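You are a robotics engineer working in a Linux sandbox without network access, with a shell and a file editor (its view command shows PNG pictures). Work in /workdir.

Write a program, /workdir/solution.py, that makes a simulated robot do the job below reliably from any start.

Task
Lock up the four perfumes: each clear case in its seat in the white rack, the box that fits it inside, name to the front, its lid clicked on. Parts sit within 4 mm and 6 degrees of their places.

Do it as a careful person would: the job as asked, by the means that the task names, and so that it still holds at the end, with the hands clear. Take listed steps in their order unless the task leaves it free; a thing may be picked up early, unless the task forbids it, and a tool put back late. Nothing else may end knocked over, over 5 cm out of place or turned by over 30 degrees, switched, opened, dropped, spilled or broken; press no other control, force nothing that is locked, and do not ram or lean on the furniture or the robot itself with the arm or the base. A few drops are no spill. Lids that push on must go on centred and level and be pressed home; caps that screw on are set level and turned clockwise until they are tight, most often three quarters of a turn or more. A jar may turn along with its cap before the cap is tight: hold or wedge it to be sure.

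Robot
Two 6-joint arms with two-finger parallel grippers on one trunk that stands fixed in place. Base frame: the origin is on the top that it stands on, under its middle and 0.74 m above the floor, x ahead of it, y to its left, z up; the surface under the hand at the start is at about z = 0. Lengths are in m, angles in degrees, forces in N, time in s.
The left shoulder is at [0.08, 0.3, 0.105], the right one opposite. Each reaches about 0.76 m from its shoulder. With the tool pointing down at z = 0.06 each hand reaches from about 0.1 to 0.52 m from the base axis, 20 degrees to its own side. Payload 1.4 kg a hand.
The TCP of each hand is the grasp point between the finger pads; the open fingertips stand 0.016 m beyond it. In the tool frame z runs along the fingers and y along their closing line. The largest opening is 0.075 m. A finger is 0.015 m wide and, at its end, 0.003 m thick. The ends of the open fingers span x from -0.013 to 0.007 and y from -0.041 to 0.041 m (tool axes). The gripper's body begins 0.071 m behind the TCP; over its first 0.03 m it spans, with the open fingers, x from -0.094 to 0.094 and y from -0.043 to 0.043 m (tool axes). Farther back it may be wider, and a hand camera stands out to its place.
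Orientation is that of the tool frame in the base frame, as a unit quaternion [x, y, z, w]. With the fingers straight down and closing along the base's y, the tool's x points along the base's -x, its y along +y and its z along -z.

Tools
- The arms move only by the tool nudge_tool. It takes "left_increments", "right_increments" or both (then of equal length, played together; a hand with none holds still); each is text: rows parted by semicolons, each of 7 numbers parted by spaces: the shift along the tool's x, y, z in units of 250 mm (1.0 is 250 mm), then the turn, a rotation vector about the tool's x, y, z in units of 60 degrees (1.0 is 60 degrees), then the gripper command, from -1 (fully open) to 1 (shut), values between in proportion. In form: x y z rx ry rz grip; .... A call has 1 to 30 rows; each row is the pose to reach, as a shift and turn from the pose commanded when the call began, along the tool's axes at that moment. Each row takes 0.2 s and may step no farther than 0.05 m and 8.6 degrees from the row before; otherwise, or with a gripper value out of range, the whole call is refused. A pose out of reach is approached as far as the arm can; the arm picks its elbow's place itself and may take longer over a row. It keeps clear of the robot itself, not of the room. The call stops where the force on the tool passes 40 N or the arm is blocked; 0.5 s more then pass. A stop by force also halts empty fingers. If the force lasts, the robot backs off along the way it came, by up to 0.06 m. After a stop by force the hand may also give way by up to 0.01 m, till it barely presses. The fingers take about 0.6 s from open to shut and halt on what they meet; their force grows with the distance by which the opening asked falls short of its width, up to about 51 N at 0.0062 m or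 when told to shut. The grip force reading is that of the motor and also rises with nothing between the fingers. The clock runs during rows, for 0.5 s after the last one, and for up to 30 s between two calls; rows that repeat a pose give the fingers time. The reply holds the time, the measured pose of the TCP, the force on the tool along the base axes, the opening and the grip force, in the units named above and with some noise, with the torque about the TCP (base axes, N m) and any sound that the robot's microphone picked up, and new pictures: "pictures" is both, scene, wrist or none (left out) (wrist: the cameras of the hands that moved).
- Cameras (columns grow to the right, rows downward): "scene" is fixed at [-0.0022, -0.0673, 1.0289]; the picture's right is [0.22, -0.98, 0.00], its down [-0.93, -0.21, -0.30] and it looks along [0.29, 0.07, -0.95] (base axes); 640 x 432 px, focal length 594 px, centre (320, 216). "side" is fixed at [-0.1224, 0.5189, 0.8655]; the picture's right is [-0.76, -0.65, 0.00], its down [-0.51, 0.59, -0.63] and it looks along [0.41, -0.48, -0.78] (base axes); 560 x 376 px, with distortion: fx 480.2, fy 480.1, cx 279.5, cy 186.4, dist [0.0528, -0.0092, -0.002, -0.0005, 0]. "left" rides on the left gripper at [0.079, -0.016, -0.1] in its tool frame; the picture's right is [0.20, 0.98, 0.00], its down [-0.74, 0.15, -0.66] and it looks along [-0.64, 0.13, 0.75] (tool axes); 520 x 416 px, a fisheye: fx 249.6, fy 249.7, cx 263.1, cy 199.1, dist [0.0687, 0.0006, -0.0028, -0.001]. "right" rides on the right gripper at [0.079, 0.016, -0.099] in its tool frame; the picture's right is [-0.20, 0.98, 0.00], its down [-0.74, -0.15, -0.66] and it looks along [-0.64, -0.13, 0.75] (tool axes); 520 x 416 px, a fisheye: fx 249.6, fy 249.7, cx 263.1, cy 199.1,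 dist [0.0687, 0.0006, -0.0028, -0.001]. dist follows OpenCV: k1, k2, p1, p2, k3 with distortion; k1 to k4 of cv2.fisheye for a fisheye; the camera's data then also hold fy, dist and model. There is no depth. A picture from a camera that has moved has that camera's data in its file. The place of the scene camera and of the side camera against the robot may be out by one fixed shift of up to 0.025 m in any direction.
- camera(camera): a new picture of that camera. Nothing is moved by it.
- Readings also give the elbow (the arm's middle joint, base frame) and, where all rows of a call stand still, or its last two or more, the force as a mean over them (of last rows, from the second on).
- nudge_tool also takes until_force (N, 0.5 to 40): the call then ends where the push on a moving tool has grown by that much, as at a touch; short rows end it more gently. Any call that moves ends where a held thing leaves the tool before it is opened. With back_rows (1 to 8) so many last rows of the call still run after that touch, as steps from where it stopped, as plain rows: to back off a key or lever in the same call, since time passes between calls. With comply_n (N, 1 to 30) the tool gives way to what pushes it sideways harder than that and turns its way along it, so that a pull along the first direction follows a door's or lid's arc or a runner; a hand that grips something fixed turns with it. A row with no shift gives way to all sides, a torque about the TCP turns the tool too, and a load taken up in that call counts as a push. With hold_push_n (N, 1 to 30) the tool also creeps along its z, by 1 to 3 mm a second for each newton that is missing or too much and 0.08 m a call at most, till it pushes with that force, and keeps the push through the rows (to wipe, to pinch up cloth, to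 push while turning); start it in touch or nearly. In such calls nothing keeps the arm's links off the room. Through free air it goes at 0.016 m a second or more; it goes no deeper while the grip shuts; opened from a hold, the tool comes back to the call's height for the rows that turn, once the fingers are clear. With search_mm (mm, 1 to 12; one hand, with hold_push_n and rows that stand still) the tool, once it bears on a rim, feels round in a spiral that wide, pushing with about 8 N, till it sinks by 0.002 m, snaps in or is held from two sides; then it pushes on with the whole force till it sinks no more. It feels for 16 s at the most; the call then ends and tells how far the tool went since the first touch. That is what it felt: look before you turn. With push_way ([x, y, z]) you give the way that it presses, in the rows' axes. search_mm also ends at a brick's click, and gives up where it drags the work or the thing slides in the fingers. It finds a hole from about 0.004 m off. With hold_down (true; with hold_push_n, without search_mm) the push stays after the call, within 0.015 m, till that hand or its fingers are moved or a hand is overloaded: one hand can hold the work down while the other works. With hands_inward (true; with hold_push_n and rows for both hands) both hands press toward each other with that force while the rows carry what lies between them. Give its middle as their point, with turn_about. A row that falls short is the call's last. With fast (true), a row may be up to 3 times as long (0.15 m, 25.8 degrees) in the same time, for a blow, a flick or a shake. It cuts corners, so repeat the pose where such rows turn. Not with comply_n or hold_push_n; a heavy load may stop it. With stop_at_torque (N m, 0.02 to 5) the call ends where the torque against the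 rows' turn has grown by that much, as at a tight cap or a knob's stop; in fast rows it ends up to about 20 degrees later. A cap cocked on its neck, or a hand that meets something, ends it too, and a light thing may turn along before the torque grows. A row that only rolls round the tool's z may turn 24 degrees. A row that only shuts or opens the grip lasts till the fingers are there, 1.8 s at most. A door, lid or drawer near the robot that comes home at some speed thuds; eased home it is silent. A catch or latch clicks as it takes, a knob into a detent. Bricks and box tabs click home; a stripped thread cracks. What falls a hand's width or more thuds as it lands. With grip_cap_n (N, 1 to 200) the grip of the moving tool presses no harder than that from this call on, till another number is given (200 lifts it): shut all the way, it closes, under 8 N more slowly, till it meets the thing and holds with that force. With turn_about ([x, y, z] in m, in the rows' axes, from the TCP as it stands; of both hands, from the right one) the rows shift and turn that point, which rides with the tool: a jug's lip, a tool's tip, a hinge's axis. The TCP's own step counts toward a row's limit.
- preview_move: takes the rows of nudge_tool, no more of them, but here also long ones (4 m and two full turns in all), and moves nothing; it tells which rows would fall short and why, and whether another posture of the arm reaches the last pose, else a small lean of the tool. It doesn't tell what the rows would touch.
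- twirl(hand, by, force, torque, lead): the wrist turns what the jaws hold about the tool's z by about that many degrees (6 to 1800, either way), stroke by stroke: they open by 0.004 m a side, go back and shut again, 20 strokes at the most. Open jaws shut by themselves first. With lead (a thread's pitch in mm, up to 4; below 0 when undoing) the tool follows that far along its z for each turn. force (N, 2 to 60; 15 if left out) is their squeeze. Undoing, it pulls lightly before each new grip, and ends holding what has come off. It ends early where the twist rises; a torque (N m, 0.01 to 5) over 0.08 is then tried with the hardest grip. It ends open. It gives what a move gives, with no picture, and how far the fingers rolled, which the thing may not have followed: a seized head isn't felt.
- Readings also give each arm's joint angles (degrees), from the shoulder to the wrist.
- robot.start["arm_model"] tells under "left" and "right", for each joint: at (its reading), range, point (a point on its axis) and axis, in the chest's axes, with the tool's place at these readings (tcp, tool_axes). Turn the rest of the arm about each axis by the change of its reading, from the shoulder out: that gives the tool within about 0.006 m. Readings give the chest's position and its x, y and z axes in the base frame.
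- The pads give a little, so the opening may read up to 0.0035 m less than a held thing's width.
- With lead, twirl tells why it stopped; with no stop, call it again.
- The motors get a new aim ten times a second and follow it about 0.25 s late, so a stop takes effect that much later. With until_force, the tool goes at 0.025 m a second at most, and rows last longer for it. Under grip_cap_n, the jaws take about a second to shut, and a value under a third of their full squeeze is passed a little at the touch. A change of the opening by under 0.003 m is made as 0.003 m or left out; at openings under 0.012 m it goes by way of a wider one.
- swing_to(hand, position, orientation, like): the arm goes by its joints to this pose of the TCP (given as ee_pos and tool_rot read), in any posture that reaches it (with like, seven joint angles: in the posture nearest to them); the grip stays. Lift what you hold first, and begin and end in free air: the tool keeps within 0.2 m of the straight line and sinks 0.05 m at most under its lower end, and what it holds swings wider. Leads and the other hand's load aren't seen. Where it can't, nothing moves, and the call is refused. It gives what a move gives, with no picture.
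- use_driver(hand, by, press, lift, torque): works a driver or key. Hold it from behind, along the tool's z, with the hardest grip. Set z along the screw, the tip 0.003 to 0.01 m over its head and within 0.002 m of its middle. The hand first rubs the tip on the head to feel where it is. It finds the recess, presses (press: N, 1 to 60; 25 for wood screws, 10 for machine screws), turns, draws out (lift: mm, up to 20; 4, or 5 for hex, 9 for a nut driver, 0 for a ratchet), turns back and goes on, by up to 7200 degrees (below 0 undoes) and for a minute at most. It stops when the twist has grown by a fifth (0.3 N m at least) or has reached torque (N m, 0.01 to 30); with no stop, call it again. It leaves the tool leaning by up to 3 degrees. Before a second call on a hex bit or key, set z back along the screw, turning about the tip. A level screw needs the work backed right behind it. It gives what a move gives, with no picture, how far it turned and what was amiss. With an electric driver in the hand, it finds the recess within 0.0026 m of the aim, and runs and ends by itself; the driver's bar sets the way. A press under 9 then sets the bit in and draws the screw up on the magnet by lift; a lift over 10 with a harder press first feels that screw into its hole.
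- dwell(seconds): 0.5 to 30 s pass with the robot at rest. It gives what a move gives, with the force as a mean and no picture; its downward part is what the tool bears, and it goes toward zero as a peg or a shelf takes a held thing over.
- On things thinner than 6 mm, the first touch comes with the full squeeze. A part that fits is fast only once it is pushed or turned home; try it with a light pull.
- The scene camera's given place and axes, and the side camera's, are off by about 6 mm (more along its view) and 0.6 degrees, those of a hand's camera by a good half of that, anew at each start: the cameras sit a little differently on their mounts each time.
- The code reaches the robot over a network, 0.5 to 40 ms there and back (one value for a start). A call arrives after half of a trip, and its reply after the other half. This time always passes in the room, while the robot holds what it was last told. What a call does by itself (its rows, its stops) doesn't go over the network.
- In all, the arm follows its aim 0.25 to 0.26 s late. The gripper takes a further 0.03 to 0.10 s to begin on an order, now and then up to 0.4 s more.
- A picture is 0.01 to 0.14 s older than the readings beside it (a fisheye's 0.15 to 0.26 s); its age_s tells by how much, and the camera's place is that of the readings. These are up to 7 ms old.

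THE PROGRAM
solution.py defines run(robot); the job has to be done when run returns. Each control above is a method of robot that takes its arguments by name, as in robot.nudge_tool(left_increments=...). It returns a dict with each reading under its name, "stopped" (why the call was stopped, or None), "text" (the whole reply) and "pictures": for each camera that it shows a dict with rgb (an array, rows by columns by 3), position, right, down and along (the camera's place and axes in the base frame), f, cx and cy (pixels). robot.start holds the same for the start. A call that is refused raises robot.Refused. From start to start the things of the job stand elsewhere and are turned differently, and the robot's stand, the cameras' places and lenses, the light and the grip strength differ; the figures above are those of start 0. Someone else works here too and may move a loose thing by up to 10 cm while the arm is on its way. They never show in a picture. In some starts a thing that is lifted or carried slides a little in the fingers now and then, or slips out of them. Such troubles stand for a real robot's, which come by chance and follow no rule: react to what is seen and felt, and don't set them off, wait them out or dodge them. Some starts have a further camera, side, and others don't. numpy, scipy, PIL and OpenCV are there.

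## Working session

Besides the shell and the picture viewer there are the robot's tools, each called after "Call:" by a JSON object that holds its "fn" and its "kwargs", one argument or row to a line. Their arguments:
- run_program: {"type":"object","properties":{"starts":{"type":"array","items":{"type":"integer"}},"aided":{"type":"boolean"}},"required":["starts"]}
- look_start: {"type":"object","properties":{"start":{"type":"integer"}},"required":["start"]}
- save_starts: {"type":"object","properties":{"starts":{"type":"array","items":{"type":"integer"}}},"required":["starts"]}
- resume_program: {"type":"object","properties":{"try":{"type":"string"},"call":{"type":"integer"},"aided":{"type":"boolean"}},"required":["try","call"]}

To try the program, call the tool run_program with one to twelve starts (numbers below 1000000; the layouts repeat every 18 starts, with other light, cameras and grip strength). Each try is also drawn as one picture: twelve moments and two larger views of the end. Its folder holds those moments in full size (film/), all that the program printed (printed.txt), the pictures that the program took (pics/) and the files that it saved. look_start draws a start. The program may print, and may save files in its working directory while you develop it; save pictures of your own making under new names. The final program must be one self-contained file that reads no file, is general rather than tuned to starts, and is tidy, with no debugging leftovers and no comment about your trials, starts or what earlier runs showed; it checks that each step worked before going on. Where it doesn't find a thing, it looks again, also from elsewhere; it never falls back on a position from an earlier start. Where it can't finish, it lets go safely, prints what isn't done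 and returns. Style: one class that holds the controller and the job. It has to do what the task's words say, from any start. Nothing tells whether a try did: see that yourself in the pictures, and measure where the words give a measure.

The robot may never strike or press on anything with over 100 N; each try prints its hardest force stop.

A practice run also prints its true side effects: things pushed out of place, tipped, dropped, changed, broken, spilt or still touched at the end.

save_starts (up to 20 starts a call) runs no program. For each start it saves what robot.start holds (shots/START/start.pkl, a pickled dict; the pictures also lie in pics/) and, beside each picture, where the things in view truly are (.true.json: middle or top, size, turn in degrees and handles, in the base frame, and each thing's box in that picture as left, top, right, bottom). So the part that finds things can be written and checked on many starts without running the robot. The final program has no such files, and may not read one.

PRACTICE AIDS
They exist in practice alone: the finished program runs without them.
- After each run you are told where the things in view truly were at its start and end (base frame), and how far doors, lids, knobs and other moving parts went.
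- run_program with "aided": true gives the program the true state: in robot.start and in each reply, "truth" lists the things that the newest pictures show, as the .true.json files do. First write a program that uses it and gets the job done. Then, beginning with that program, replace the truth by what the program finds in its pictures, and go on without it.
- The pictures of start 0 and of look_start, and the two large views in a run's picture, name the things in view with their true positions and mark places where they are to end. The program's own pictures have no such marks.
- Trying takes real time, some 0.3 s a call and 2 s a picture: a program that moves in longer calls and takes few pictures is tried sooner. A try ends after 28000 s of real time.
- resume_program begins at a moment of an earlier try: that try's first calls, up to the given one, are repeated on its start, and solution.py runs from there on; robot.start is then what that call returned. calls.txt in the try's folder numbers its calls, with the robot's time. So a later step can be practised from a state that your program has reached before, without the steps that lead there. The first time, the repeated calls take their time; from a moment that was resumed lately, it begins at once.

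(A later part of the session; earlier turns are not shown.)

```bash
cd /workdir && cat src/p4.py src/p5.py src/dev.py src/dev2.py src/rec.py build.py rp.py
```

```text
    # ------------------------------------------------------------------ moving

    def send(self, hand, aims, passed=(), **options):
        """Plays aims for the joints, a row for each, with more rows where a step is too long.

        passed lists the readings at which joints turn back on the way.
        """
        arm, rows = self.arms[hand], []
        aims = np.clip(aims, LOW, HIGH)
        for a, b in zip([arm.aim, *aims], aims):
            step = to_twist(inv(chain(hand, a)[-1]) @ chain(hand, b)[-1])
            count = int(max(np.linalg.norm(step[:3]) / 0.04, np.linalg.norm(step[3:]) / (7 * DEG))) + 1
            rows += list(np.linspace(a, b, count + 1)[1:])
        for k in range(0, len(rows), 30):
            steps = inv(chain(hand, arm.aim)[-1]) @ chain(hand, np.array(rows[k:k + 30]))[-1]
            text = ';'.join(' '.join(f'{v:.6f}' for v in (*(to_twist(T) / spread(0.25, 60)), arm.grip)) for T in steps)
            self.reply = self.robot.nudge_tool(**{hand + '_increments': text}, **options)
            self.clicked |= 'click' in self.reply['text']
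            arm.aim, reached = rows[k:k + 30][-1], self.readings(hand)
            if self.reply['stopped']:
                arm.aim = reached
                self.arm_moved(hand, [reached])
                raise Trouble(self.reply['stopped'])
        self.arm_moved(hand, [*passed, reached])

    def follow(self, hand, path, pace=0.1, halt=True):
        """Moves along a path of readings. Each joint's aim leads by what its friction holds back."""
        arm, aims = self.arms[hand], []
        lead = arm.aim - arm.q
        for a, b in zip([arm.q, *path], path):
            lead = np.where(np.abs(b - a) > 0.05 * DEG, np.sign(b - a) * BAND, lead)
            shares = np.linspace(0, 1, int(np.abs(b - a).max() / pace) + 2 + halt)[1:, None]
            aims += list(a + (b - a) * ((1 - np.cos(np.pi * shares)) / 2 if halt else shares) + lead)
        self.send(hand, aims + aims[-1:] * 2 + [path[-1]], path[:-1])

    def travel(self, hand, end, ignore=()):
        """Goes to the readings end on a free path."""
        if np.abs(end - self.arms[hand].q).max() > 1.5 * DEG:
            self.follow(hand, self.route(hand, end, ignore)[1:])

    def glide(self, hand, *poses, step=0.01):
        """Moves the tool in straight lines through these poses."""
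        way = [self.pose(hand)]
        for pose in poses:
            start = way[-1]
            twist = to_twist(inv(start) @ pose)
            count = int(max(np.linalg.norm(twist[:3]), 0.2 * np.linalg.norm(twist[3:])) / step) + 1
            way += [start @ from_twist(twist * share) for share in np.linspace(0, 1, count + 1)[1:]]
        sides = np.sign(np.diff(self.hand_joints(hand, np.array(way)), axis=0))
        self.follow(hand, np.clip(self.hand_joints(hand, np.array(way[1:]), sides), LOW, HIGH), halt=False)

    def set_opening(self, hand, opening, **options):
        """Sets the fingers and returns how far apart they are."""
        arm = self.arms[hand]
        arm.grip = 1 - 2 * opening / OPEN
        self.send(hand, [arm.aim] * 3, **options)
        arm.opening = self.reply[hand + '_grip_width']
        return arm.opening

    def creep(self, hand, end, way):
        """Sets some joints finely: they draw back, then come slowly in the given way (1, -1, or 0 to stay)."""
        arm = self.arms[hand]
        end, row = np.where(way != 0, end, arm.aim), ((way > 0).astype(int), np.arange(6))
        last, back = end + way * arm.lead[row], 1.5 * DEG * way
        self.send(hand, [end - back - way * BAND] * 3 + list(np.linspace(last - back, last, 7)[1:]) + [last] * 2 + [end],
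                  [np.where(way != 0, end, arm.q) - back])
        arm.lead[row] -= 0.4 * way * np.clip(arm.q - end, -0.5 * DEG, 0.5 * DEG)

    def landing(self, hand, target, q=None):
        """How the held thing would meet its target if the shoulder alone lowered it.

        Returns its error there, how each joint changes that error, and the shoulder's reading.
        """
        q, held = np.array(self.arms[hand].q if q is None else q), self.mean[self.arms[hand].held]
        for _ in range(3):
            error = to_twist(inv(target) @ self.hand_pose(hand, q) @ held)
            J = adjoint(inv(self.mean[hand, 'mount'] @ held)) @ jacobian(hand, q + self.mean[hand, 'zero'])
            q[1] -= error[2] / J[2, 1]
        return error, J, q

    def settle(self, hand, target, gap, tolerance):
        """Trims the joints till the held thing hangs over its target. Returns how far off it was at first."""
        arm = self.arms[hand]
        levers = np.array([1, 1, 0, 0.015, 0.015, self.things[arm.held].size[0] / 2])
        subsets = (np.arange(1, 64)[:, None] >> np.arange(6) & 1).astype(bool)
        misses = []
        for tries in range(8):
            error, J, down = self.landing(hand, target)
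            height = (arm.q - down)[1] * J[2, 1]
            misses.append(np.hypot(np.linalg.norm(error * levers), max(0, gap - height - 0.004)))
            if misses[-1] < tolerance * (1 + tries / 10):
                break
            residual = np.r_[error * levers, 0.06 * (height - gap)]
            A = np.vstack([(J - np.outer(J[:, 1], J[2]) / J[2, 1]) * levers[:, None], 0.06 * J[2]])
            options = []
            for moving in subsets:
                B = A * moving
                step = -np.linalg.solve(B.T @ B + 0.004 ** 2 * np.eye(6), B.T @ residual)
                cost = np.sum((residual + B @ step) ** 2) + np.sum((B * SCATTER) ** 2) + 1e-9 * moving.sum()
                options.append((cost + max(0, gap - 0.003 - height - J[2] @ step), moving, step))
            _, moving, step = min(options, key=lambda o: o[0])
            way = np.where(np.abs(J[2]) > 0.1, -np.sign(J[2]), np.where(arm.side < 0, -1, 1)) * moving
            self.creep(hand, arm.q + step + self.mean[hand, 'play'] * (way - arm.side), way)
        return misses[0]

    def push(self, hand, point, force):
        """Presses on a point of the table's frame with this force, by loading each joint with its share."""
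        arm, tool = self.arms[hand], self.pose(hand)
        start, q = arm.aim, arm.q
        wrench = np.r_[force @ tool[:3, :3], np.cross(point - tool[:3, 3], force) @ tool[:3, :3]]
        load = jacobian(hand, q + self.mean[hand, 'zero']).T @ wrench / STIFFNESS
        last = q + load + np.clip(load / 2, -BAND, BAND)
        self.send(hand, list(np.linspace(start, last, 9)[1:]) + [last] * 2)
        self.send(hand, list(np.linspace(last, arm.q, 4)[1:]))

    # ------------------------------------------------------------------ the job

    def look(self, hand, *things):
        """Takes a picture and tells whether these things show where they are expected, give or take a little."""
        slack = {t.name: spread(0.002, 2.5) if t.parent else spread([0.003, 0.003, 0], [0, 0, 3]) for t in things}
        for thing in things:
            self.loosen(thing.name, slack[thing.name] / 8)
        picture = self.picture(hand)
        fits = self.track(picture, slack)
        return all(self.convincing(t, fits.get(t.name)) for t in things)

    def survey(self):
        pictures = []
        for hand in SIDE:
            self.follow(hand, [joints_for(hand, shift(-0.01, 0, 0.06) @ self.pose(hand) @ turn(1, -10 * DEG)), PARK])
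        for hand in SIDE:
            taken = []
            for q in SURVEY:
                self.follow(hand, [q])
                taken.append(self.picture(hand))
            self.follow(hand, [PARK])
            pictures += [taken[k] for k in (4, 2, 3, 5, 1, 0)]
        now = {hand: (arm.q, arm.side) for hand, arm in self.arms.items()}
        self.read_survey(pictures)
        for hand, (q, side) in now.items():
            self.recall(SimpleNamespace(hand=hand, q=q, side=side))
        self.clutter = max(self.pose(t.name)[1, 3] for t in self.things.values() if t.kind == 'case' and t.found) + 0.08

    def pick(self, thing, option):
        """Grips a thing and lifts it."""
        hand, arm, width = option.hand, self.arms[option.hand], option.grasp.width
        expected = self.pose(thing.name)
        blocks = self.obstacles(hand, [thing.name])
        openings = np.minimum(width + np.array([0.03, 0.024, 0.018, 0.012]), OPEN)
        stations = self.stations(option.pick, 0)
        self.set_opening(hand, next((o for o in openings if self.clearance(hand, stations, o, blocks).min() > 0.006), openings[-1]))
        self.travel(hand, self.hand_joints(hand, stations[1]))
        if not self.look(hand, thing):
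            thing.found = False
            raise Trouble('not where it was')
        if thing.kind == 'box':
            self.orient(thing)
        change = to_twist(inv(expected) @ self.pose(thing.name))
        if np.linalg.norm(change / spread(0.012, 10)) > 1:
            raise Trouble('it stands otherwise')
        grip = self.pose(thing.name) @ inv(expected) @ option.pick @ shift(0, -arm.centre, 0)
        self.glide(hand, grip @ shift(0, 0, -0.035), grip, step=0.007)
        found = self.set_opening(hand, 0, grip_cap_n=GRIP)
        if abs(found + SQUASH - width) > 0.003:
            raise Trouble('the grip missed')
        self.attach(thing.name, hand)
        arm.held = thing.name
        pose = self.mean[thing.name]
        axis = pose[:3, np.abs(pose[1, :3]).argmax()]
        about = shift(0, pose[1, 3] + pose[1, 2] * thing.size[2] / 2, 0)
        level = from_twist(np.r_[0, 0, 0, np.cross(axis, [0, np.sign(axis[1]), 0])])
        pose = level @ pose
        self.mean[thing.name] = shift(0, arm.centre - pose[1, 3] - pose[1, 2] * thing.size[2] / 2, 0) @ pose
        self.loosen(thing.name, spread(0.002, 1.5))
        self.glide(hand, shift(0, 0, 0.03) @ self.pose(hand))
        if not self.look(hand, thing):
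            raise Trouble('not seen in the hand')
        pose = self.mean[thing.name]
        arm.centre += 0.7 * (pose[1, 3] + pose[1, 2] * thing.size[2] / 2 - arm.centre)

    def release(self, hand, thing, parent):
        """Lets go of a thing and draws back."""
        arm = self.arms[hand]
        self.attach(thing.name, parent)
        arm.held = None
        self.set_opening(hand, min(arm.opening + SQUASH + 0.012, OPEN))
        self.glide(hand, self.pose(hand) @ shift(0, 0, -0.045))

    def put_down(self, hand, thing, spot):
        """Stands the held thing on the table."""
        self.travel(hand, self.hand_joints(hand, shift(0, 0, 0.03) @ spot @ inv(self.mean[thing.name])))
        if not self.look(hand, thing):
            raise Trouble('not seen in the hand')
        tool = spot @ inv(self.mean[thing.name])
        self.glide(hand, shift(0, 0, 0.01) @ tool, shift(0, 0, -0.003) @ tool, step=0.005)
        self.release(hand, thing, None)
        self.reset(thing.name, None, spot, np.zeros(6))
        self.unsettle(thing.name, 0.004, 3)

    def insert(self, hand, thing, half):
        """Puts the held thing in its place."""
        arm, (parent, pose, depth) = self.arms[hand], self.goal(thing)
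        pose = pose @ turn(2, half * np.pi)
        entry = LID_OVERLAP if thing.kind == 'lid' else depth
        gap, tolerance = depth - entry + 0.01, TOLERANCE[thing.kind]

        def target(height):
            return self.pose(parent) @ shift(0, 0, height) @ pose

        def height():
            return (inv(target(0)) @ self.pose(thing.name))[2, 3]

        def hover(rise):
            q = self.hand_joints(hand, target(entry) @ inv(self.mean[thing.name]))
            return self.landing(hand, target(entry + gap + rise), q)[2]

        self.travel(hand, hover(0.012))
        for attempt in range(4):
            for round in range(5):
                if not self.look(hand, thing):
                    raise Trouble('not seen in the hand')
                if round == 0:
                    self.follow(hand, [hover(0)], pace=0.02)
                if self.settle(hand, target(entry), gap, tolerance) < tolerance * (1 + round / 4) and round:
                    break
            self.follow(hand, [self.landing(hand, target(entry - 0.007))[2]], pace=0.006, halt=False)
            if height() < entry - 0.0035:
                break
            self.follow(hand, [self.landing(hand, target(entry + gap + 0.005))[2]], pace=0.02)
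        else:
            raise Trouble('it does not go in')
        rest = -0.001
        if thing.kind == 'box':
            fingers = apply(inv(self.mean[thing.name]), self.hand_points(arm.opening)[:, :3])
            rest = max(depth + 0.002 - fingers[:, 2].min(), 0)
        self.glide(hand, target(rest) @ inv(self.mean[thing.name]), step=0.008 if thing.kind == 'box' else 0.003)
        if thing.kind == 'lid':
            self.clicked = False
            for force in (8, 15, 22, 30):
                self.push(hand, self.pose(thing.name)[:3, 3], np.array([0, 0, -force]))
                if self.clicked:
                    break
        elif height() > rest + 0.005:
            raise Trouble('it sticks')
        self.release(hand, thing, parent)
        self.reset(thing.name, parent, pose, spread([0.001, 0.001, 0.0003], [0.3, 0.3, 1.5]))
        self.look(hand, thing)
        thing.done = True

    def handle(self, thing):
        """Brings a thing to its place, or to where it can be gripped better."""
        if thing.kind == 'box':
            self.orient(thing)
        option = self.plan(thing)
        if not np.isfinite(option.cost):
            raise Trouble('out of reach')
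        for hand in SIDE:
            if hand != option.hand:
                self.travel(hand, PARK)
        self.pick(thing, option)
        if option.spot is None:
            self.insert(option.hand, thing, option.half)
        else:
            self.put_down(option.hand, thing, option.spot)

    def run(self):
        self.survey()
        order = [f'{name} case' for name in SETS[::-1]] + [f'{name} {kind}' for kind in ('box', 'lid') for name in SETS]
        for name in order:
            for _ in range(4):
                if not self.things[name].done:
                    try:
                        self.handle(self.things[name])
                    except Trouble as trouble:
                        print('TROUBLE', name, trouble)
                        if str(trouble) != 'it stands otherwise':
                            return
        for hand in SIDE:
            self.travel(hand, PARK)


def run(robot):
    PerfumeLocker(robot).run()

def tname(t):
    k=t['name']
    if k=='perfume rack': return 'rack'
    if k=='perfume rack leaflet': return 'leaflet'
    if k=='perfume box':
        return 'box?'
    if k.endswith('security case'): return k.split()[0]+' case'
    if k.endswith('case lid'): return k.split()[0]+' lid'
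def tmap(L):
    out={}
    for t in L:
        n=tname(t)
        if n=='box?': n=SETS[int(np.argmin([np.abs(np.sort(s)-np.sort(t['size'])).sum() for s in SIZES['box']]))]+' box'
        if n: out[n]=t
    return out
def tpose(t): return shift(t['centre'][0],t['centre'][1],t['foot_top_z'][0])@turn(2,t['yaw']*DEG)

np.set_printoptions(precision=1,suppress=True,linewidth=200)
TRUTH={}; MM=spread(.001,1)
def _wrap(name,before=None,after=None):
    fn=getattr(PerfumeLocker,name)
    def w(s,*a,**k):
        if before: before(s,*a,**k)
        r=fn(s,*a,**k)
        if after: after(s,r,*a,**k)
        return r
    setattr(PerfumeLocker,name,w)
def _sn(n): return n[:2]+n.split()[-1][0] if ' ' in n else n[:4]
def _say(s,*a): print('[%d %.0fs]'%(s.robot.n,s.reply['t']),*a,flush=True)
_wrap('plan',after=lambda s,o,t:_say(s,'PLAN',t.name,o.hand,'c%.1f w%d t%d half%d'%(o.cost,o.grasp.width*1000,round(o.grasp.tilt/DEG),o.half),'at',s.pose(t.name)[:2,3]*1000,'' if o.spot is None else 'spot %s'%(o.spot[:2,3]*1000)))
def _tb(s,p,slack=None): s._before={n:s.relative(p.hand,n)[0] for n,t in s.things.items() if t.found}
def _ta(s,fits,p,slack=None):
    if slack is None: return
    out=' '.join('%s%s:%.2f/%d'%('*' if n in slack else '',_sn(n),f.quality,f.count)+('' if n in p.used else '!') for n,f in fits.items() if f is not None)
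    for n in slack:
        out+=' d%s'%(to_twist(inv(s._before[n])@s.relative(p.hand,n)[0])/MM)
        t=s.things[n]
        if t.parent in s.things: out+=' off%s'%(to_twist(inv(s.goal(t)[1])@s.mean[n])/MM)
    _say(s,' pic',s.robot.pics,out)
    if DRAW: DRAW(s,p,fits)
DRAW=None
_wrap('track',_tb,_ta)
_wrap('set_opening',after=lambda s,r,h,o,**k:o==0 and _say(s,' grip %.1f f%.1f centre %.1f'%(r*1000,s.reply[h+'_finger_force'],s.arms[h].centre*1000)))
def _sb(s,h,target,gap,tol): s._e0=s.landing(h,target)[0]/MM; s._n0=s.robot.n
def _sa(s,r,h,target,gap,tol):
    e,J,q=s.landing(h,target); _say(s,' settle',s._e0,'->',e/MM,'n',s.robot.n-s._n0,'h %.1f'%((s.arms[h].q-q)[1]*J[2,1]*1000))
_wrap('settle',_sb,_sa)
def _rel(s,h):
    n=s.arms[h].held
    if not n: return ''
    par,pose,depth=s.goal(s.things[n]); T=inv(s.pose(par)@pose)@s.pose(n)
    if T[0,0]<0: T=turn(2,np.pi)@T
    return to_twist(T)/MM
def _fa(s,r,h,path,pace=.1,halt=True):
    if not halt: _say(s,' moved',h[0],'dq',(s.arms[h].q-path[-1])/DEG,'F',np.array(s.reply[h+'_force']),'rel',_rel(s,h))
_wrap('follow',after=_fa)
_wrap('push',after=lambda s,r,h,pt,f:_say(s,' push',f,'rel',_rel(s,h),'clicked',s.clicked))
def _sda(s,r,h,*a,**k):
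    extra=[l for l in s.reply['text'].split('\n') if not l.startswith(('t:','left_','right_','chest','left joints','right joints','stops so'))]
    if extra: _say(s,' NOTE',extra)
_wrap('send',after=_sda)
_wrap('orient',after=lambda s,r,b:_say(s,' orient',b.name,'%.2f'%r))
def run(robot):
    robot=Rec(robot); t0=_tm.time()
    try: PerfumeLocker(robot).run()
    finally: print('calls',robot.n,'pics',robot.pics,'real %.0f cpu %.0f'%(_tm.time()-t0,_tm.process_time()))

import pickle as _pk, time as _tm, zlib as _zl
class Rec:
    """dev only: logs every call and reply"""
    def __init__(s, robot):
        s.r=robot; s.start=robot.start; s.Refused=robot.Refused; s.f=open('log.pkl','wb'); s.n=0; s.pics=0
        s.put('start',{},robot.start)
    def put(s,name,kw,rep):
        _pk.dump((name,kw,rep),s.f); s.f.flush()
    def __getattr__(s,name):
        fn=getattr(s.r,name)
        def call(**kw):
            s.n+=1; s.pics+=name=='camera'
            try: rep=fn(**kw)
            except s.Refused as e:
                s.put(name,kw,{'refused':str(e)}); raise
            s.put(name,kw,rep); return rep
        return call
import sys
parts=sys.argv[1].split(','); out=sys.argv[2] if len(sys.argv)>2 else '/workdir/solution.py'
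open(out,'w').write(''.join(open(f'/workdir/src/{p}.py').read() for p in parts))
import sys,os,pickle,copy
from tools_a import *
run,st=int(sys.argv[1]),int(sys.argv[2])
src=open(sys.argv[3]).read(); G={}; exec(src,G)
L=rlog(run,st)
class End(Exception): pass
class R:
    Refused=End
    def __init__(s): s.start=L[0][2]; s.n=0; s.pics=0
    def __getattr__(s,name):
        def call(**kw):
            s.n+=1; s.pics+=name=='camera'
            if s.n>=len(L) or L[s.n][0]!=name: raise End(s.n)
            return L[s.n][2]
        return call
PL=G['PerfumeLocker']; tr=PL.track; f=open(f'runs/{run:03d}_start{st}/states.pkl','wb')
def track(s,p,slack=None):
    if slack is not None: pickle.dump((s.robot.pics,s.robot.n,{k:v for k,v in s.__dict__.items() if k not in('robot','reply')},slack),f); f.flush()
    return tr(s,p,slack)
PL.track=track
try: PL(R()).run()
except End as e: print('end',e)
```

View /workdir/start0/pics/000_side.png

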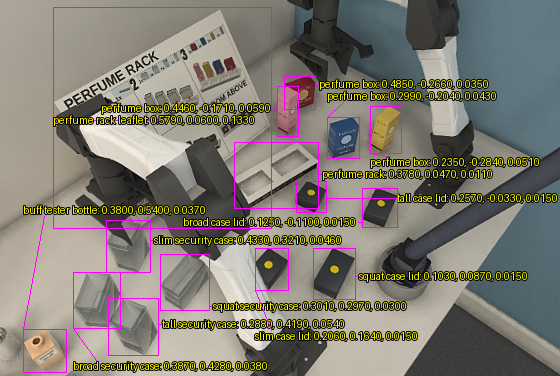

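```bash
cd /workdir && cat tools_a.py ts.py t30.py && ls runs runs/009_start2 && cat runs/009_start2/printed.txt | head -90
```

```text
import pickle, json, numpy as np, cv2
def load(s): return pickle.load(open(f'/workdir/shots/{s}/start.pkl','rb'))
def truth(s):
    import glob
    out={}
    for f in glob.glob(f'/workdir/shots/{s}/pics/*.true.json'):
        for t in json.load(open(f))['things']:
            k=t['name'] if t['name']!='perfume box' else 'box%d'%round(t['size'][0]*1000)
            out[k]=t
    return out
def save(name,img,sc=1):
    if sc!=1: img=cv2.resize(img,None,fx=sc,fy=sc,interpolation=cv2.INTER_CUBIC)
    cv2.imwrite(f'/workdir/v/{name}.png',img[...,::-1] if img.ndim==3 else img)
def readlog(run):
    import glob
    d=glob.glob(f'/workdir/runs/{run:03d}_*')[0]
    out=[]
    with open(d+'/log.pkl','rb') as f:
        while True:
            try: out.append(pickle.load(f))
            except EOFError: break
    return out
def tdict(L):
    return {(t['name'] if t['name']!='perfume box' else 'box%d'%round(sorted(t['size'])[1]*1000 if 0 else t['size'][0]*1000)):t for t in L}
def plot(name,panels,cols=2,w=800,h=170):
    """panels: list of (title,[series...]); series y or (x,y)"""
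    C=[(0,0,220),(220,100,0),(0,150,0),(200,0,200),(0,0,0),(0,170,170)]
    ims=[]
    for title,S in panels:
        im=np.full((h,w,3),255,np.uint8)
        S=[(np.asarray(s[0]),np.asarray(s[1]),0) if isinstance(s,tuple) else (np.arange(len(s)),np.asarray(s),1) for s in S]
        x0,x1=min(s[0].min() for s in S),max(s[0].max() for s in S); y0,y1=min(s[1].min() for s in S),max(s[1].max() for s in S)
        f=lambda x,y:np.c_[50+(x-x0)/(x1-x0+1e-9)*(w-60),h-15-(y-y0)/(y1-y0+1e-9)*(h-30)].astype(np.int32)
        if y0<0<y1: cv2.polylines(im,[f(np.array([x0,x1]),np.zeros(2))],False,(180,180,180))
        for (x,y,l),c in zip(S,C):
            P=f(x,y)
            if l: cv2.polylines(im,[P],False,c,1,cv2.LINE_AA)
            for p in P: cv2.circle(im,tuple(map(int,p)),2,c,-1)
        for t,o in ((title,(60,11)),('%.3g'%y1,(0,20)),('%.3g'%y0,(0,h-15)),('%.3g'%x0,(50,h-2)),('%.3g'%x1,(w-50,h-2))): cv2.putText(im,t,o,0,.4,(0,0,0),1,cv2.LINE_AA)
        ims.append(im)
    while len(ims)%cols: ims.append(np.full((h,w,3),255,np.uint8))
    save(name,np.vstack([np.hstack(ims[i:i+cols]) for i in range(0,len(ims),cols)]))
def mosaic(name,ims,cols=3,sc=1):
    ims=list(ims)
    while len(ims)%cols: ims.append(np.zeros_like(ims[0]))
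    save(name,np.vstack([np.hstack(ims[i:i+cols]) for i in range(0,len(ims),cols)]),sc)
def rlog(run,start):
    out=[]
    with open(f'/workdir/runs/{run:03d}_start{start}/log.pkl','rb') as f:
        while True:
            try: out.append(pickle.load(f))
            except EOFError: break
    return out
def rpics(L): return [(k['camera'],r['pictures'][k['camera']],r.get('truth')) for n,k,r in L if n=='camera']
from tv import *
import copy
np.set_printoptions(precision=1,suppress=True,linewidth=200)
MM=spread(.001,1)
def states(run,st):
    out={}
    with open(f'/workdir/runs/{run:03d}_start{st}/states.pkl','rb') as f:
        while True:
            try: s=pickle.load(f); out[s[0]]=s[1:]
            except EOFError: break
    return out
_C={}
def at(run,st,k):
    if (run,st) not in _C: _C[run,st]=(rlog(run,st),states(run,st))
    L,S=_C[run,st]; n,d,slack=S[k]; R=Replay(L); R.i=n
    P=PerfumeLocker(R); fresh=P.things; P.__dict__.update(copy.deepcopy(d))
    for nm,t in P.things.items(): t.outline=fresh[nm].outline
    P.reply=[r for nm,kw,r in L[:n] if nm=='nudge_tool'][-1]; h=L[n][1]['camera']; q=P.arms[h].q; side=P.arms[h].side
    p=P.picture(h); p.q=q; p.side=side; P.arms[h].q=q; P.arms[h].side=side; p.truth=tmap(L[n][2].get('truth',[]))
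    return P,p,slack
if __name__=='__main__':
    run,st=int(sys.argv[1]),int(sys.argv[2]); ims=[]; sc=2 if len(sys.argv)<=7 else 1
    for k in map(int,sys.argv[3:]):
        P,p,slack=at(run,st,k); fits=P.track(p,slack); im=canvas(p,sc,False)
        for n,f in fits.items():
            if f is not None: drawfit(im,f,sc)
        cv2.putText(im,str(k),(5,20),0,.7,(255,255,0),2); ims.append(im)
    mosaic('m0',ims,min(len(ims),2 if sc==2 else 4))
from ts import *
def cen(P,n): return P.pose(n)@shift(0,0,P.things[n].size[2]/2)
for st in (2,15):
    L=rlog(9,st); TR0=tmap(L[0][2]['truth'])
    for k in sorted(states(9,st)):
        P,p,slack=at(9,st,k); n=list(slack)[0]
        if n not in p.truth: print(k,'no truth'); continue
        fits=P.track(p,slack); R=tpose(TR0['rack']); tr=(inv(R)@np.r_[p.truth[n]['centre'],1])[:3]; est=(inv(P.pose('rack'))@cen(P,n))[:3,3]
        out=''
        if fits.get('rack') is not None and fits.get(n) is not None: out=((inv(fits['rack'].pose)@fits[n].pose@shift(0,0,P.things[n].size[2]/2))[:3,3]-tr)*1000
        print(st,k,n,P.things[n].parent,'true',(tr-[(-.1425,-.0655,.0235,.1245)[P.things[n].index],0,P.things[n].size[2]/2+.022])*1000,'err',(est-tr)*1000,'pic only',out,'tilt',p.truth[n]['tilt'],'rack' in p.used)
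runs:
003_start12
004_start4
005_start22
006_start0
006_start1
006_start12
006_start16
006_start3
006_start9
007_start1
007_start12
007_start15
007_start2
007_start7
007_start9
008_start1
009_start15
009_start2

runs/009_start2:
calls.txt
film
film.png
log.pkl
pics
printed.txt
solution.py
states.pkl
[30 73s] PLAN squat case right c1.2 w43 t40 half1 at [341.6 195.9] 
[33 92s]  pic 13 sql:1.00/63 rack:0.85/34 slc:0.92/88 tac:0.66/82 brc:0.91/67 *sqc:0.90/150 d[-1.6 -0.4 -4.7 -0.   0.2  0.1]
[34 95s]  moved r dq [-0.1 -0.5  0.2 -0.   0.2 -0.1] F [3.4 3.5 1.9] rel 
[35 99s]  grip 42.5 f17.1 centre 0.0
[36 100s]  moved r dq [-0.  -0.4  0.3  0.2 -0.3  0. ] F [-4.6 -5.8 -1.8] rel [377.9  52.9  27.3  -0.2  -0.1  -5.3]
[37 100s]  pic 14 sql:0.96/53 slc:0.89/105 brc:0.62/89! tac:0.89/57 rack:1.00/20 *sqc:0.85/74 d[ 0.7  0.7 -0.   1.  -0.4  0.2]
[39 106s]  pic 15 rack:0.83/185 sll:0.70/79! tal:1.00/74 sql:1.00/37 brl:0.95/37 slc:0.70/102 brc:0.76/78 *sqc:0.92/65 d[ 0.1 -0.4 -0.  -0.3 -0.1 -0.4]
[44 120s]  settle [1.1 3.5 0.  0.5 0.2 0.2] -> [-0.5  0.3  0.  -0.3  0.4  0.3] n 4 h 10.0
[45 120s]  pic 16 rack:0.81/183 sll:0.67/79! tal:1.00/70 sql:1.00/32 slc:0.83/95 brc:0.62/78! brl:0.78/23! *sqc:0.89/72 d[ 0.1 -0.1  0.1 -0.1 -0.1 -0.1]
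[47 126s]  settle [-0.4 -0.7  0.  -0.1  0.2  0.2] -> [-0.   0.2  0.  -0.4  0.2 -0.1] n 2 h 10.7
[48 126s]  pic 17 rack:0.78/167 sll:0.67/79! tal:1.00/72 sql:1.00/36 slc:0.84/86 brc:0.64/78! brl:0.82/22! *sqc:0.88/68 d[ 0.1 -0.2 -0.  -0.  -0.  -0.1]
[52 138s]  settle [-0.1 -2.4  0.  -0.4  0.1 -0.2] -> [ 0.2 -0.2  0.  -0.6  0.   0.4] n 4 h 10.7
[53 138s]  pic 18 rack:0.83/179 sll:0.66/79! tal:1.00/66 sql:1.00/34 slc:0.78/97 brc:0.68/78 brl:0.82/22! *sqc:0.94/70 d[-0.  -0.1 -0.  -0.   0.1 -0. ]
[57 150s]  settle [ 0.5 -2.   0.  -0.5 -0.1  0.3] -> [ 0.  -0.2  0.  -0.6  0.1  0.3] n 4 h 10.3
[58 150s]  pic 19 rack:0.83/179 sll:0.68/79! tal:1.00/64 sql:1.00/32 slc:0.77/99 brc:0.74/78 brl:0.77/22! *sqc:0.95/73 d[-0. -0.  0. -0. -0.  0.]
[61 159s]  settle [ 0.2 -2.3  0.  -0.5 -0.   0.3] -> [ 0.3  0.2  0.  -0.5  0.   0.2] n 3 h 10.6
[62 162s]  moved r dq [ 0.   0.1  0.1 -0.3 -0.5 -0. ] F [-2.3  0.2 -0.9] rel [ 1.6  2.1  7.8  0.8 -0.2  0.2]
[63 164s]  moved r dq [ 0.2  0.1 -0.4  0.3 -0.6  0.2] F [1.7 0.1 1.6] rel [ 1.6 -0.2  0.9  0.1 -0.3 -0. ]
[65 168s]  moved r dq [ 0.1  0.6  0.4  0.3 -0.3 -0.4] F [-1.6  1.3 -2.9] rel 
[66 168s]  pic 20 rack:0.84/201 sll:0.73/52! tal:1.00/47 slc:0.74/116 sql:1.00/26 brb:1.00/26 tab:0.94/32 brc:0.60/78! tac:0.73/15! *sqc:0.85/132 d[ 1.8 -2.3  0.2 -0.1 -0.3 -0.1] off[  -2.3    2.     0.7   -0.3   -0.  -180. ]
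[66 168s] PLAN broad case left c1.8 w43 t25 half0 at [468.7 298. ] 
[70 180s]  pic 21 tac:0.45/138! slc:0.29/79! *brc:0.86/146 d[-2.5  7.6 -3.4  0.3  0.   1.2]
[71 183s]  moved l dq [ 0.2  1.  -0.2  0.1 -0.1 -0.1] F [ 2.5 -0.6 -0.7] rel 
[72 187s]  grip 42.9 f17.6 centre 0.0
[73 188s]  moved l dq [0.1 0.1 0.6 0.1 0.2 0. ] F [-0.7  0.6 -1. ] rel [382.3 -61.3  20.8   1.5  -0.3  -7.9]
[74 188s]  pic 22 tac:0.72/138 slc:0.85/68 *brc:0.97/77 d[ 0.4  2.7 -0.7 -0.7 -0.5 -0.5]
[77 201s]  pic 23 rack:0.45/121! tal:0.95/74 brl:0.94/86 tab:0.95/44 slb:1.00/44 sqc:0.89/79 *brc:0.78/79 d[-0.   0.5 -2.3  0.4 -0.2  0.2]
[81 212s]  settle [-3.1  0.8  0.   0.3  0.2  0.1] -> [-0.3 -0.1  0.   0.  -0.4 -0.1] n 3 h 9.8
[82 212s]  pic 24 rack:0.66/119! tal:0.97/74 brl:0.94/86 slb:0.97/35 tab:0.95/43 sqc:0.78/79 *brc:0.85/79 d[-0.3 -0.9  0.1 -0.5  0.1 -0.4]
[85 222s]  settle [ 0.3 -0.5  0.  -0.6  0.  -0.3] -> [ 0.   0.5  0.  -0.5 -0.4  0.2] n 3 h 8.8
[86 222s]  pic 25 rack:0.70/117! tal:0.96/73 brl:0.94/86 tab:0.95/44 slb:0.97/37 sqc:0.74/77 *brc:0.82/84 d[ 0.  -0.1 -0.  -0.2 -0.  -0.1]
[89 231s]  settle [ 2.1 -0.2  0.  -0.9 -0.2  0.3] -> [-0.2 -0.2  0.  -0.7 -0.3 -0.7] n 3 h 9.3
[90 231s]  pic 26 rack:0.71/119! tal:0.95/74 brl:0.94/86 tab:0.98/42 slb:1.00/34 sqc:0.75/84 *brc:0.84/80 d[ 0.1  0.  -0.1 -0.  -0.  -0.1]
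[93 241s]  settle [ 1.6 -1.6  0.  -1.1 -0.2 -0.8] -> [ 0.  -0.1  0.  -0.9 -0.4  0.6] n 3 h 9.4
[94 241s]  pic 27 rack:0.68/118! tal:0.96/70 brl:0.95/86 tab:0.98/44 slb:0.97/39 sqc:0.68/77 *brc:0.81/83 d[-0.   0.1  0.   0.  -0.   0.1]
[96 247s]  settle [ 2.3 -0.7  0.  -1.1 -0.2  0.8] -> [-0.3  0.2  0.  -0.6 -0.1  0.1] n 2 h 9.3
[97 250s]  moved l dq [ 0.  -0.7 -0.   0.2 -0.  -0. ] F [-5.6  4.  -1.1] rel [-0.7 -0.6 14.8 -0.8  0.   0. ]
[99 252s]  pic 28 rack:0.67/121! tal:0.96/74 brl:0.97/86 tab:0.95/42 slb:0.97/35 sqc:0.74/78 *brc:0.94/79 d[ 0.   0.5 -0.   0.5  0.  -0.3]
[108 278s]  settle [-1.9  1.6  0.   0.4  0.1 -0. ] -> [-0.4  0.1  0.   0.3 -0.3 -0.8] n 8 h 11.3
[109 278s]  pic 29 rack:0.75/118 tal:0.97/74 brl:0.93/86 tab:0.98/42 slb:1.00/36 sqc:0.70/84 *brc:0.88/84 d[-0.1 -0.2  0.1 -0.2 -0.1  0.4]
[115 296s]  settle [ 5.2 -1.4  0.  -0.2 -0.1 -0.1] -> [-0.3  0.4  0.   0.5  0.5  0.2] n 6 h 10.8
[116 296s]  pic 30 rack:0.76/120 tal:0.96/74 brl:0.95/86 tab:0.95/43 slb:0.97/36 sqc:0.85/79 *brc:0.80/84 d[-0.  -0.3 -0.  -0.3  0.1 -0. ]
[119 306s]  settle [ 1.7 -1.3  0.  -0.2  0.6  0.1] -> [ 0.1  0.1  0.   0.2  0.4 -0.3] n 3 h 10.1
[120 306s]  pic 31 rack:0.78/120 tal:0.97/74 brl:0.95/86 tab:0.95/43 slb:1.00/36 sqc:0.88/80 *brc:0.80/84 d[-0.  -0.1 -0.  -0.1  0.  -0. ]
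[124 317s]  settle [ 2.3 -1.1  0.  -0.2  0.6 -0.3] -> [ 0.1  0.4  0.   0.1  0.5 -0.3] n 4 h 7.3
[125 317s]  pic 32 rack:0.70/121! tal:0.96/74 brl:0.95/86 tab:0.93/42 slb:0.97/33 sqc:0.74/77 *brc:0.81/83 d[ 0. -0.  0. -0. -0. -0.]
[127 324s]  settle [ 2.2 -1.2  0.  -0.2  0.5 -0.2] -> [-0.5 -0.1  0.   0.3  0.7 -0.2] n 2 h 8.4
[128 326s]  moved l dq [-0.1  0.  -0.2  0.2 -0.2 -0.1] F [ 2.9 -3.   1.9] rel [-1.  -0.6  9.8 -0.3  1.2 -0.4]
[129 328s]  moved l dq [ 0.  -0.3 -0.   0.3 -0.  -0.1] F [ 2.3 -2.8  3.5] rel [-0.8 -0.8  1.   0.1 -0.  -0.1]
[131 332s]  moved l dq [ 0.2  0.8  0.6  0.  -0.2 -0.1] F [ 2.5 -1.5 -0.4] rel 
[132 332s]  pic 33 rack:0.78/144 tal:0.97/74 tab:0.95/58 brl:0.96/49 sqc:0.68/112 sqb:1.00/27 brb:0.91/23 *brc:0.83/103 d[ 2.6  1.2 -0.3 -0.   0.   0.2] off[ 4.1  0.4  0.7 -0.3 -0.  -0. ]
[132 332s] PLAN slim case left c0.1 w43 t20 half1 at [418.6 209.2] 
[135 337s]  pic 34 tal:0.91/74 rack:0.89/108 sql:0.77/82 sll:0.96/80 tab:0.97/59 brc:1.00/20 *slc:0.90/138 d[-2.2 -3.3  0.1 -0.5 -0.1  0.7]
[136 340s]  moved l dq [-0.1 -0.3  0.3 -0.4  0.2 -0.1] F [-2.4  2.5 -1.5] rel 
[137 343s]  grip 42.9 f17.4 centre 2.2
[138 345s]  moved l dq [-0.   0.2  0.3  0.3 -0.1 -0. ] F [ 1.8 -0.8  0.4] rel [201.8 -19.   21.2   0.1  -0.3  16.7]
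[139 345s]  pic 35 brl:0.99/86 slb:0.94/84 tal:0.88/74 sll:0.93/80 sql:0.65/55! rack:0.97/59 brb:0.76/25! *slc:0.98/85 d[ 1.3 -0.2 -0.3  1.1 -0.6  0.2]
[141 349s]  pic 36 rack:0.80/152 tab:0.91/77 tal:0.93/74 brl:1.00/49 sll:0.56/27! sqc:0.72/81 brc:0.68/79 *slc:0.75/88 d[ 0.3  0.7  0.3  0.4 -0.   0. ]
[146 363s]  settle [ 0.5 -0.7  0.  -0.3 -0.1  0.1] -> [ 0.  -0.2  0.  -0.1  0.1 -0.1] n 4 h 8.8
[147 363s]  pic 37 rack:0.69/158! tab:0.92/76 tal:0.93/74 brl:1.00/42 sll:0.61/31! brc:0.54/78! sqc:0.79/82 *slc:0.85/88 d[ 0.3  0.3  0.2  0.1 -0.1 -0.1]
[149 369s]  settle [-1.   1.3  0.   0.4 -0.1 -0. ] -> [ 0.   0.3  0.   0.2 -0.  -0.2] n 2 h 9.7
[150 369s]  pic 38 rack:0.67/158! tal:0.93/74 tab:0.90/73 brl:1.00/42 sll:0.77/30! sqc:0.75/81 brc:0.54/79! *slc:0.75/88 d[ 0.1  0.1  0.   0.  -0.  -0.2]
[153 378s]  settle [-1.   1.5  0.   0.5 -0.1 -0.3] -> [-0.4  0.2  0.   0.1  0.1 -1. ] n 3 h 9.7
[154 378s]  pic 39 rack:0.69/159! tal:0.93/74 tab:0.91/65 brl:1.00/42 sll:0.64/33! sqc:0.74/92 brc:0.56/80! *slc:0.74/87 d[ 0.   0.  -0.  -0.   0.  -0.1]
[156 384s]  settle [-1.3  1.   0.   0.4  0.  -1. ] -> [ 0.4 -0.1  0.   0.1  0.1 -0.9] n 2 h 9.6
[157 384s]  pic 40 rack:0.69/159! tal:0.93/74 tab:0.92/65 brl:1.00/41 sll:0.58/33! sqc:0.73/90 brc:0.57/79! *slc:0.73/88 d[-0.   0.1  0.1 -0.  -0.   0.1]
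[159 390s]  settle [-1.1  1.   0.   0.4 -0.1 -0.8] -> [ 0.1  0.3  0.   0.2  0.1 -0.9] n 2 h 10.0
[160 393s]  moved l dq [-0.  -0.6  0.2 -0.2  0.1 -0.1] F [-0.9  0.5  0.3] rel [ 0.8  0.3 12.8  0.4 -0.2 -0.9]
[162 395s]  pic 41 rack:0.72/160! tal:0.92/74 tab:0.91/64 brl:1.00/39 sll:0.73/33! sqc:0.69/89 brc:0.70/79 *slc:0.70/84 d[0.1 0.1 0.2 0.  0.1 0.1]
[164 399s]  settle [ 1.6 -1.   0.  -0.3 -0.   0.1] -> [-0.2  0.2  0.  -0.   0.3 -0.4] n 1 h 11.5
[165 399s]  pic 42 rack:0.72/153! tal:0.95/74 tab:0.93/73 brl:1.00/45 sll:0.57/30! sqc:0.68/80 brc:0.70/76 *slc:0.77/87 d[-0.   0.3 -0.1  0.2  0.  -0.3]
[167 405s]  settle [-1.6  1.1  0.   0.4  0.2 -0.6] -> [-0.1 -0.2  0.  -0.   0.3 -1. ] n 2 h 10.6
[168 405s]  pic 43 rack:0.68/155! tal:0.95/74 tab:0.93/69 brl:1.00/43 sll:0.61/31! sqc:0.69/83 brc:0.65/78 *slc:0.74/89 d[ 0.  -0.6 -0.  -0.6 -0.  -0.6]
[170 412s]  settle [-1.6 -0.1  0.  -0.3  0.3 -1.6] -> [-0.1 -0.1  0.  -0.3  0.2 -0.6] n 2 h 9.5
[171 412s]  pic 44 rack:0.73/157 tab:0.93/80 tal:0.93/74 brl:1.00/45 sll:0.48/29! sqc:0.76/78 brc:0.55/76! *slc:0.77/88 d[ 0.1  0.3  0.   0.3 -0.1  0.2]
[173 418s]  settle [-1.7  1.3  0.   0.3  0.  -0.2] -> [-0.2  0.2  0.  -0.1  0.1 -0.4] n 2 h 9.1
[174 418s]  pic 45 rack:0.72/158! tab:0.94/80 tal:0.93/74 brl:1.00/45 sll:0.50/30! brc:0.63/76! sqc:0.73/78 *slc:0.75/88 d[-0.1  0.3 -0.   0.2 -0.   0. ]
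[176 424s]  settle [-1.   0.9  0.   0.3 -0.1 -0.3] -> [ 0.3  0.3  0.   0.1 -0.1 -0.3] n 2 h 9.3
[177 426s]  moved l dq [-0.1  0.1  0.   0.  -0.1 -0.1] F [-0.7  1.4  0.5] rel [ 1.4  1.5  8.4  0.9 -0.6 -0.4]
[178 428s]  moved l dq [-0.  -0.1 -0.5  0.8  0.2  0.3] F [ 0.9 -0.5  1.9] rel [ 1.4  1.3  1.5  0.1 -0.3  0.3]
[180 431s]  moved l dq [ 0.1  0.5  0.8 -0.1 -0.3 -0.2] F [-5.5  3.8 -4.9] rel 
[181 431s]  pic 46 rack:0.70/189! tab:0.98/88 tal:0.91/74 sqc:0.67/132 sll:0.74/47! brc:0.68/111 sqb:1.00/24 brl:1.00/18! brb:1.00/18! *slc:0.86/105 d[-1.8  0.   0.6  0.2  0.  -0.5] off[  2.1  -0.3   0.7  -0.3   0.7 179.5]
[181 431s] PLAN tall case left c0.1 w43 t20 half0 at [328.3 331.7] 
[184 439s]  pic 47 rack:1.00/102 *tac:0.79/138 d[ 3.2 -3.5 -0.3 -0.2  0.3 -1.1]
[185 442s]  moved l dq [-0.1  0.4 -0.3 -0.  -0.1  0. ] F [2.2 1.2 0.9] rel 
[186 445s]  grip 44.8 f17.6 centre 3.0
TROUBLE tall case the grip missed
calls 186 pics 47 real 404 cpu 22
```

```bash
cd /workdir && cat ba.py tv.py td.py | head -150
```

```text
from ts import *
np.set_printoptions(precision=2)
KINDS=['rack','case','box','lid']; NG=10
def rows(P,p,TRs):
    out=[]; C=P.camera_pose(p)
    for n,t in P.things.items():
        if not t.found or t.kind=='leaflet' or n not in p.truth: continue
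        f=P.measure(p,t,spread(.002,1.5))
        if f is None or f.count<30 or f.quality<(.75 if t.kind in('case','rack') else .85): continue
        f=P.fit(p,t,f.pose,np.diag(spread(.003,2)**2))
        if f is None: continue
        tr=p.truth[n]; held=t.parent in SIDE
        if not held and tr['tilt']>0: continue
        out.append((n,t,f,tr,held))
    return out
def solve(pictures):
    keys={}; blocks=[]
    for ip,(P,p,R) in enumerate(pictures):
        if len(R)<2: continue
        # camera guess from the best thing
        items=[]
        A=np.array([(f.pose@[0,0,t.size[2]/2,1])[:3] for n,t,f,tr,h in R]); B=np.array([tr['centre'] for n,t,f,tr,h in R])
        C=P.camera_pose(p); C=shift(*(B-apply(C,A)).mean(0))@C
        for n,t,f,tr,held in R:
            W=C@f.pose; h=t.size[2]
            if held:
                T=frame(W[:3,:3],tr['centre'])@shift(0,0,-h/2); sig=None
            else:
                z=tr['centre'][2]-h/2; z=0 if z<.002 else z
                T=shift(*tr['centre'][:2],z)@turn(2,tr['yaw']*DEG); d=to_twist(inv(T)@W)[5]; k=np.round(d/(np.pi/2))
                if k%2: continue
                T=T@turn(2,k*np.pi/2)
            items.append((n,t,f,T,held,(n,tuple(tr['centre']),ip if held else 0)))
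        for it in range(3):
            H=np.zeros((6,6)); b=np.zeros(6)
            for n,t,f,T,held,key in items:
                Ad=adjoint(inv(f.pose)); r=to_twist(inv(inv(C)@T)@f.pose); I=np.linalg.inv(np.linalg.inv(f.information+np.eye(6))+np.diag(spread(.001,1)**2)); H+=Ad.T@I@Ad; b-=Ad.T@I@r
            C=C@from_twist(np.linalg.solve(H+np.eye(6),b))
        blocks.append((ip,P,p,C,items))
        for it in items: keys.setdefault(it[-1],(len(keys),it[4],it[1].size[2],it[3][2,3]))
    n=NG+6*len(blocks)+6*len(keys); H=np.zeros((n,n)); b=np.zeros(n)
    for ib,(ip,P,p,C,items) in enumerate(blocks):
        c=NG+6*ib; H[c:c+6,c:c+6]+=np.eye(6)
        for nm,t,f,T,held,key in items:
            e=f.edges; pts=t.outline.points[e.index]; r=f.error+e.J@to_twist(inv(inv(C)@T)@f.pose); A=np.zeros((len(r),n)); k=KINDS.index(t.kind)
            A[:,c:c+6]=-e.J@adjoint(inv(f.pose)); o=NG+6*len(blocks)+6*keys[key][0]; A[:,o:o+6]=e.J
            A[:,k]=~e.line&~e.inner&(e.edge<(12 if t.kind=='lid' else 99))
            if t.kind=='case': A[:,4]=e.line*(e.J[:,:2]*np.sign(pts[:,:2])*(np.abs(np.abs(pts[:,:2])-t.size[:2]/2)<1e-5)).sum(1)*1e-3; A[:,5]=e.line*e.J[:,2]*1e-3
            if t.kind in('box','lid'): A[:,4+k]=(e.J[:,:3]*np.sign(pts-[0,0,t.size[2]/2])*(np.abs(np.abs(pts-[0,0,t.size[2]/2])-t.size/2)<1e-5)).sum(1)*1e-3*(e.edge<12)
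            u=e.pixels-[p.lens['cx'],p.lens['cy']]; A[:,8]=(u*e.normal).sum(1)*.01; A[:,9]=(u*e.normal).sum(1)*.01*((u**2).sum(1)/200**2-1)
            w=f.weight/(.35**2+np.bincount(e.edge,f.weight)[e.edge]*.25**2); H+=A.T@(A*w[:,None]); b+=A.T@(w*r)
    for key,(i,held,h,z) in keys.items():
        o=NG+6*len(blocks)+6*i; Ad=adjoint(inv(shift(0,0,h/2))); s=spread(.0003,3) if held else spread([.0003,.0003,.00003 if z==0 else .0003],[.02,.02,.3]); H[o:o+6,o:o+6]+=Ad.T@np.diag(1/s**2)@Ad
    K=H[:NG,NG:]@np.linalg.inv(H[NG:,NG:]); return H[:NG,:NG]-K@H[NG:,:NG],b[:NG]-K@b[NG:]
def show(tag,H,b):
    for use in ([0,1,2,3,4,5],[0,1,2,3,4,5,8,9],list(range(10))):
        S=np.linalg.inv(H[np.ix_(use,use)]+np.eye(len(use))); print(tag,S@b[use],np.sqrt(np.diag(S)))
if __name__=='__main__':
    print('px rack,case,box,lid | ring out, ring z | box mm, lid mm | f%, k%'); HT=0; bT=0
    for st in (1,2,7,9,12,15):
        P,pics,TR=survey(7,st); P.read_survey([pics[i] for i in (4,2,3,5,1,0,10,8,9,11,7,6)]); L=[]
        for t in P.things.values():
            if near_square(t) and t.kind in SIZES and np.round(to_twist(inv(P.pose(t.name))@tpose(TR[t.name]))[5]/(np.pi/2))%2: P.relabel(t,turn(2,np.pi/2))
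        for p in pics: P.recall(p); P.track(p); L.append((P,p,rows(P,p,TR)))
        H,b=solve(L); show(st,H,b); HT+=H; bT+=b
    show('all7',HT,bT)
    for st,ks in ((2,(13,14,15,17,20,21,22,23,26,29,33,34,35,36,38,46,47)),(15,(13,14,15,16,18,23,28))):
        L=[]
        for k in ks:
            P,p,slack=at(9,st,k); P.track(p,slack); L.append((P,p,rows(P,p,None)))
        H,b=solve(L); show(st,H,b); HT+=H; bT+=b
    show('all',HT,bT)
from tp import *
class Replay:
    def __init__(s,L):
        s.start=L[0][2]; s.L=L; s.i=0
    def camera(s,camera): return s.L[s.i][2]
def survey(run,st):
    L=rlog(run,st); R=Replay(L); P=PerfumeLocker(R); pics=[]; TR=tmap(L[0][2].get('truth',[]))
    for i,(n,k,r) in enumerate(L):
        R.i=i
        if 'refused' in r or len(pics)>=16: continue
        if n=='nudge_tool':
            P.reply=r
            for h in SIDE: P.arm_moved(h,[P.readings(h)])
        if n=='camera':
            pics.append(P.picture(k['camera'])); pics[-1].truth=tmap(r.get('truth',[]))
            for kk,t in pics[-1].truth.items(): TR.setdefault(kk,t)
    return P,pics,TR
def recall(P,p): P.arm_moved(p.hand,[p.q]); P.arms[p.hand].side=p.side
def canvas(p,sc=1,mask=True):
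    im=p.lens['rgb'].copy()
    if mask: im[~p.free]=im[~p.free]//2+np.array([50,0,50],np.uint8)
    return cv2.resize(im,None,fx=sc,fy=sc,interpolation=cv2.INTER_CUBIC)
def drawfit(im,f,sc=1,name=''):
    for u,e,pk in zip(f.edges.pixels,f.error,f.peak):
        cv2.circle(im,tuple(np.round(((u+.5)*sc-.5)*16).astype(int)),12,(0,255,0) if abs(e)<1 and pk>.4 else (255,0,0),-1,cv2.LINE_AA,4)
    cv2.putText(im,'%s%.2f'%(name,f.quality),tuple((f.edges.pixels.mean(0)*sc).astype(int)),0,.4,(0,0,255),1,cv2.LINE_AA)
if __name__=='__main__':
    P,pics,TR=survey(6,int(sys.argv[1]))
    for k,t in TR.items(): P.reset(k,None,tpose(t),spread([.0004,.0004,.0001],[.05,.05,.3]))
    ims=[]
    for i in [4,2,3,5,1,0,10,8,9,11,7,6,12,13,14,15]:
        p=pics[i]; recall(P,p); im=canvas(p); t0=time.time(); out=''
        for kind in ('rack','lid','box','case','leaflet'):
            for t in P.things.values():
                if t.kind==kind and t.found:
                    f=P.measure(p,t,np.zeros(6))
                    if f is None: continue
                    drawfit(im,f); out+=' %s:%.2f/%d'%(t.name[:2]+t.kind[0],f.quality,f.count)
                    if f.quality>.6 and f.count>25 and kind!='leaflet': P.absorb(p,t,f)
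        print(i,'%.2fs'%(time.time()-t0),out); ims.append(im)
    mosaic('m0',ims[:8],4); mosaic('m1',ims[8:],4)
    for h in SIDE: print(h,P.mean[h,'zero']/DEG,to_twist(P.mean[h,'base'])/spread(.001,1),to_twist(P.mean[h,'mount'])/spread(.001,1))
from tv import *
np.set_printoptions(precision=1,suppress=True,linewidth=200)
def errs(P,TR):
    N=[k for k in TR if P.things[k].found and k!='leaflet']
    A=np.array([P.pose(k)[:2,3] for k in N]); B=np.array([TR[k]['centre'][:2] for k in N])
    ok=np.linalg.norm(A-B,axis=1)<.04; a=A[ok]-A[ok].mean(0); b=B[ok]-B[ok].mean(0); th=np.arctan2((a[:,0]*b[:,1]-a[:,1]*b[:,0]).sum(),(a*b).sum())
    G=shift(*B[ok].mean(0),0)@turn(2,th)@shift(*-A[ok].mean(0),0); out=''
    for k,t in P.things.items():
        if k not in TR: continue
        if not t.found: out+=' %s:MISSING'%k; continue
        d=to_twist(inv(tpose(TR[k]))@G@P.pose(k)); m=360 if t.kind=='box' and 0 else 180; y=(d[5]/DEG+m/2)%m-m/2
        out+=' %s:%.1f/%.0f'%(k[:2]+t.kind[0],np.linalg.norm(d[:2])*1000,y)
    return out
if __name__=='__main__':
  for st in map(int,sys.argv[2:]):
    P,pics,TR=survey(int(sys.argv[1]),st); t0=time.time()
    P.read_survey([pics[i] for i in (4,2,3,5,1,0,10,8,9,11,7,6)])
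    print(st,'%.1fs'%(time.time()-t0),errs(P,TR),P.dbg if isinstance(P.dbg,float) else '')
```

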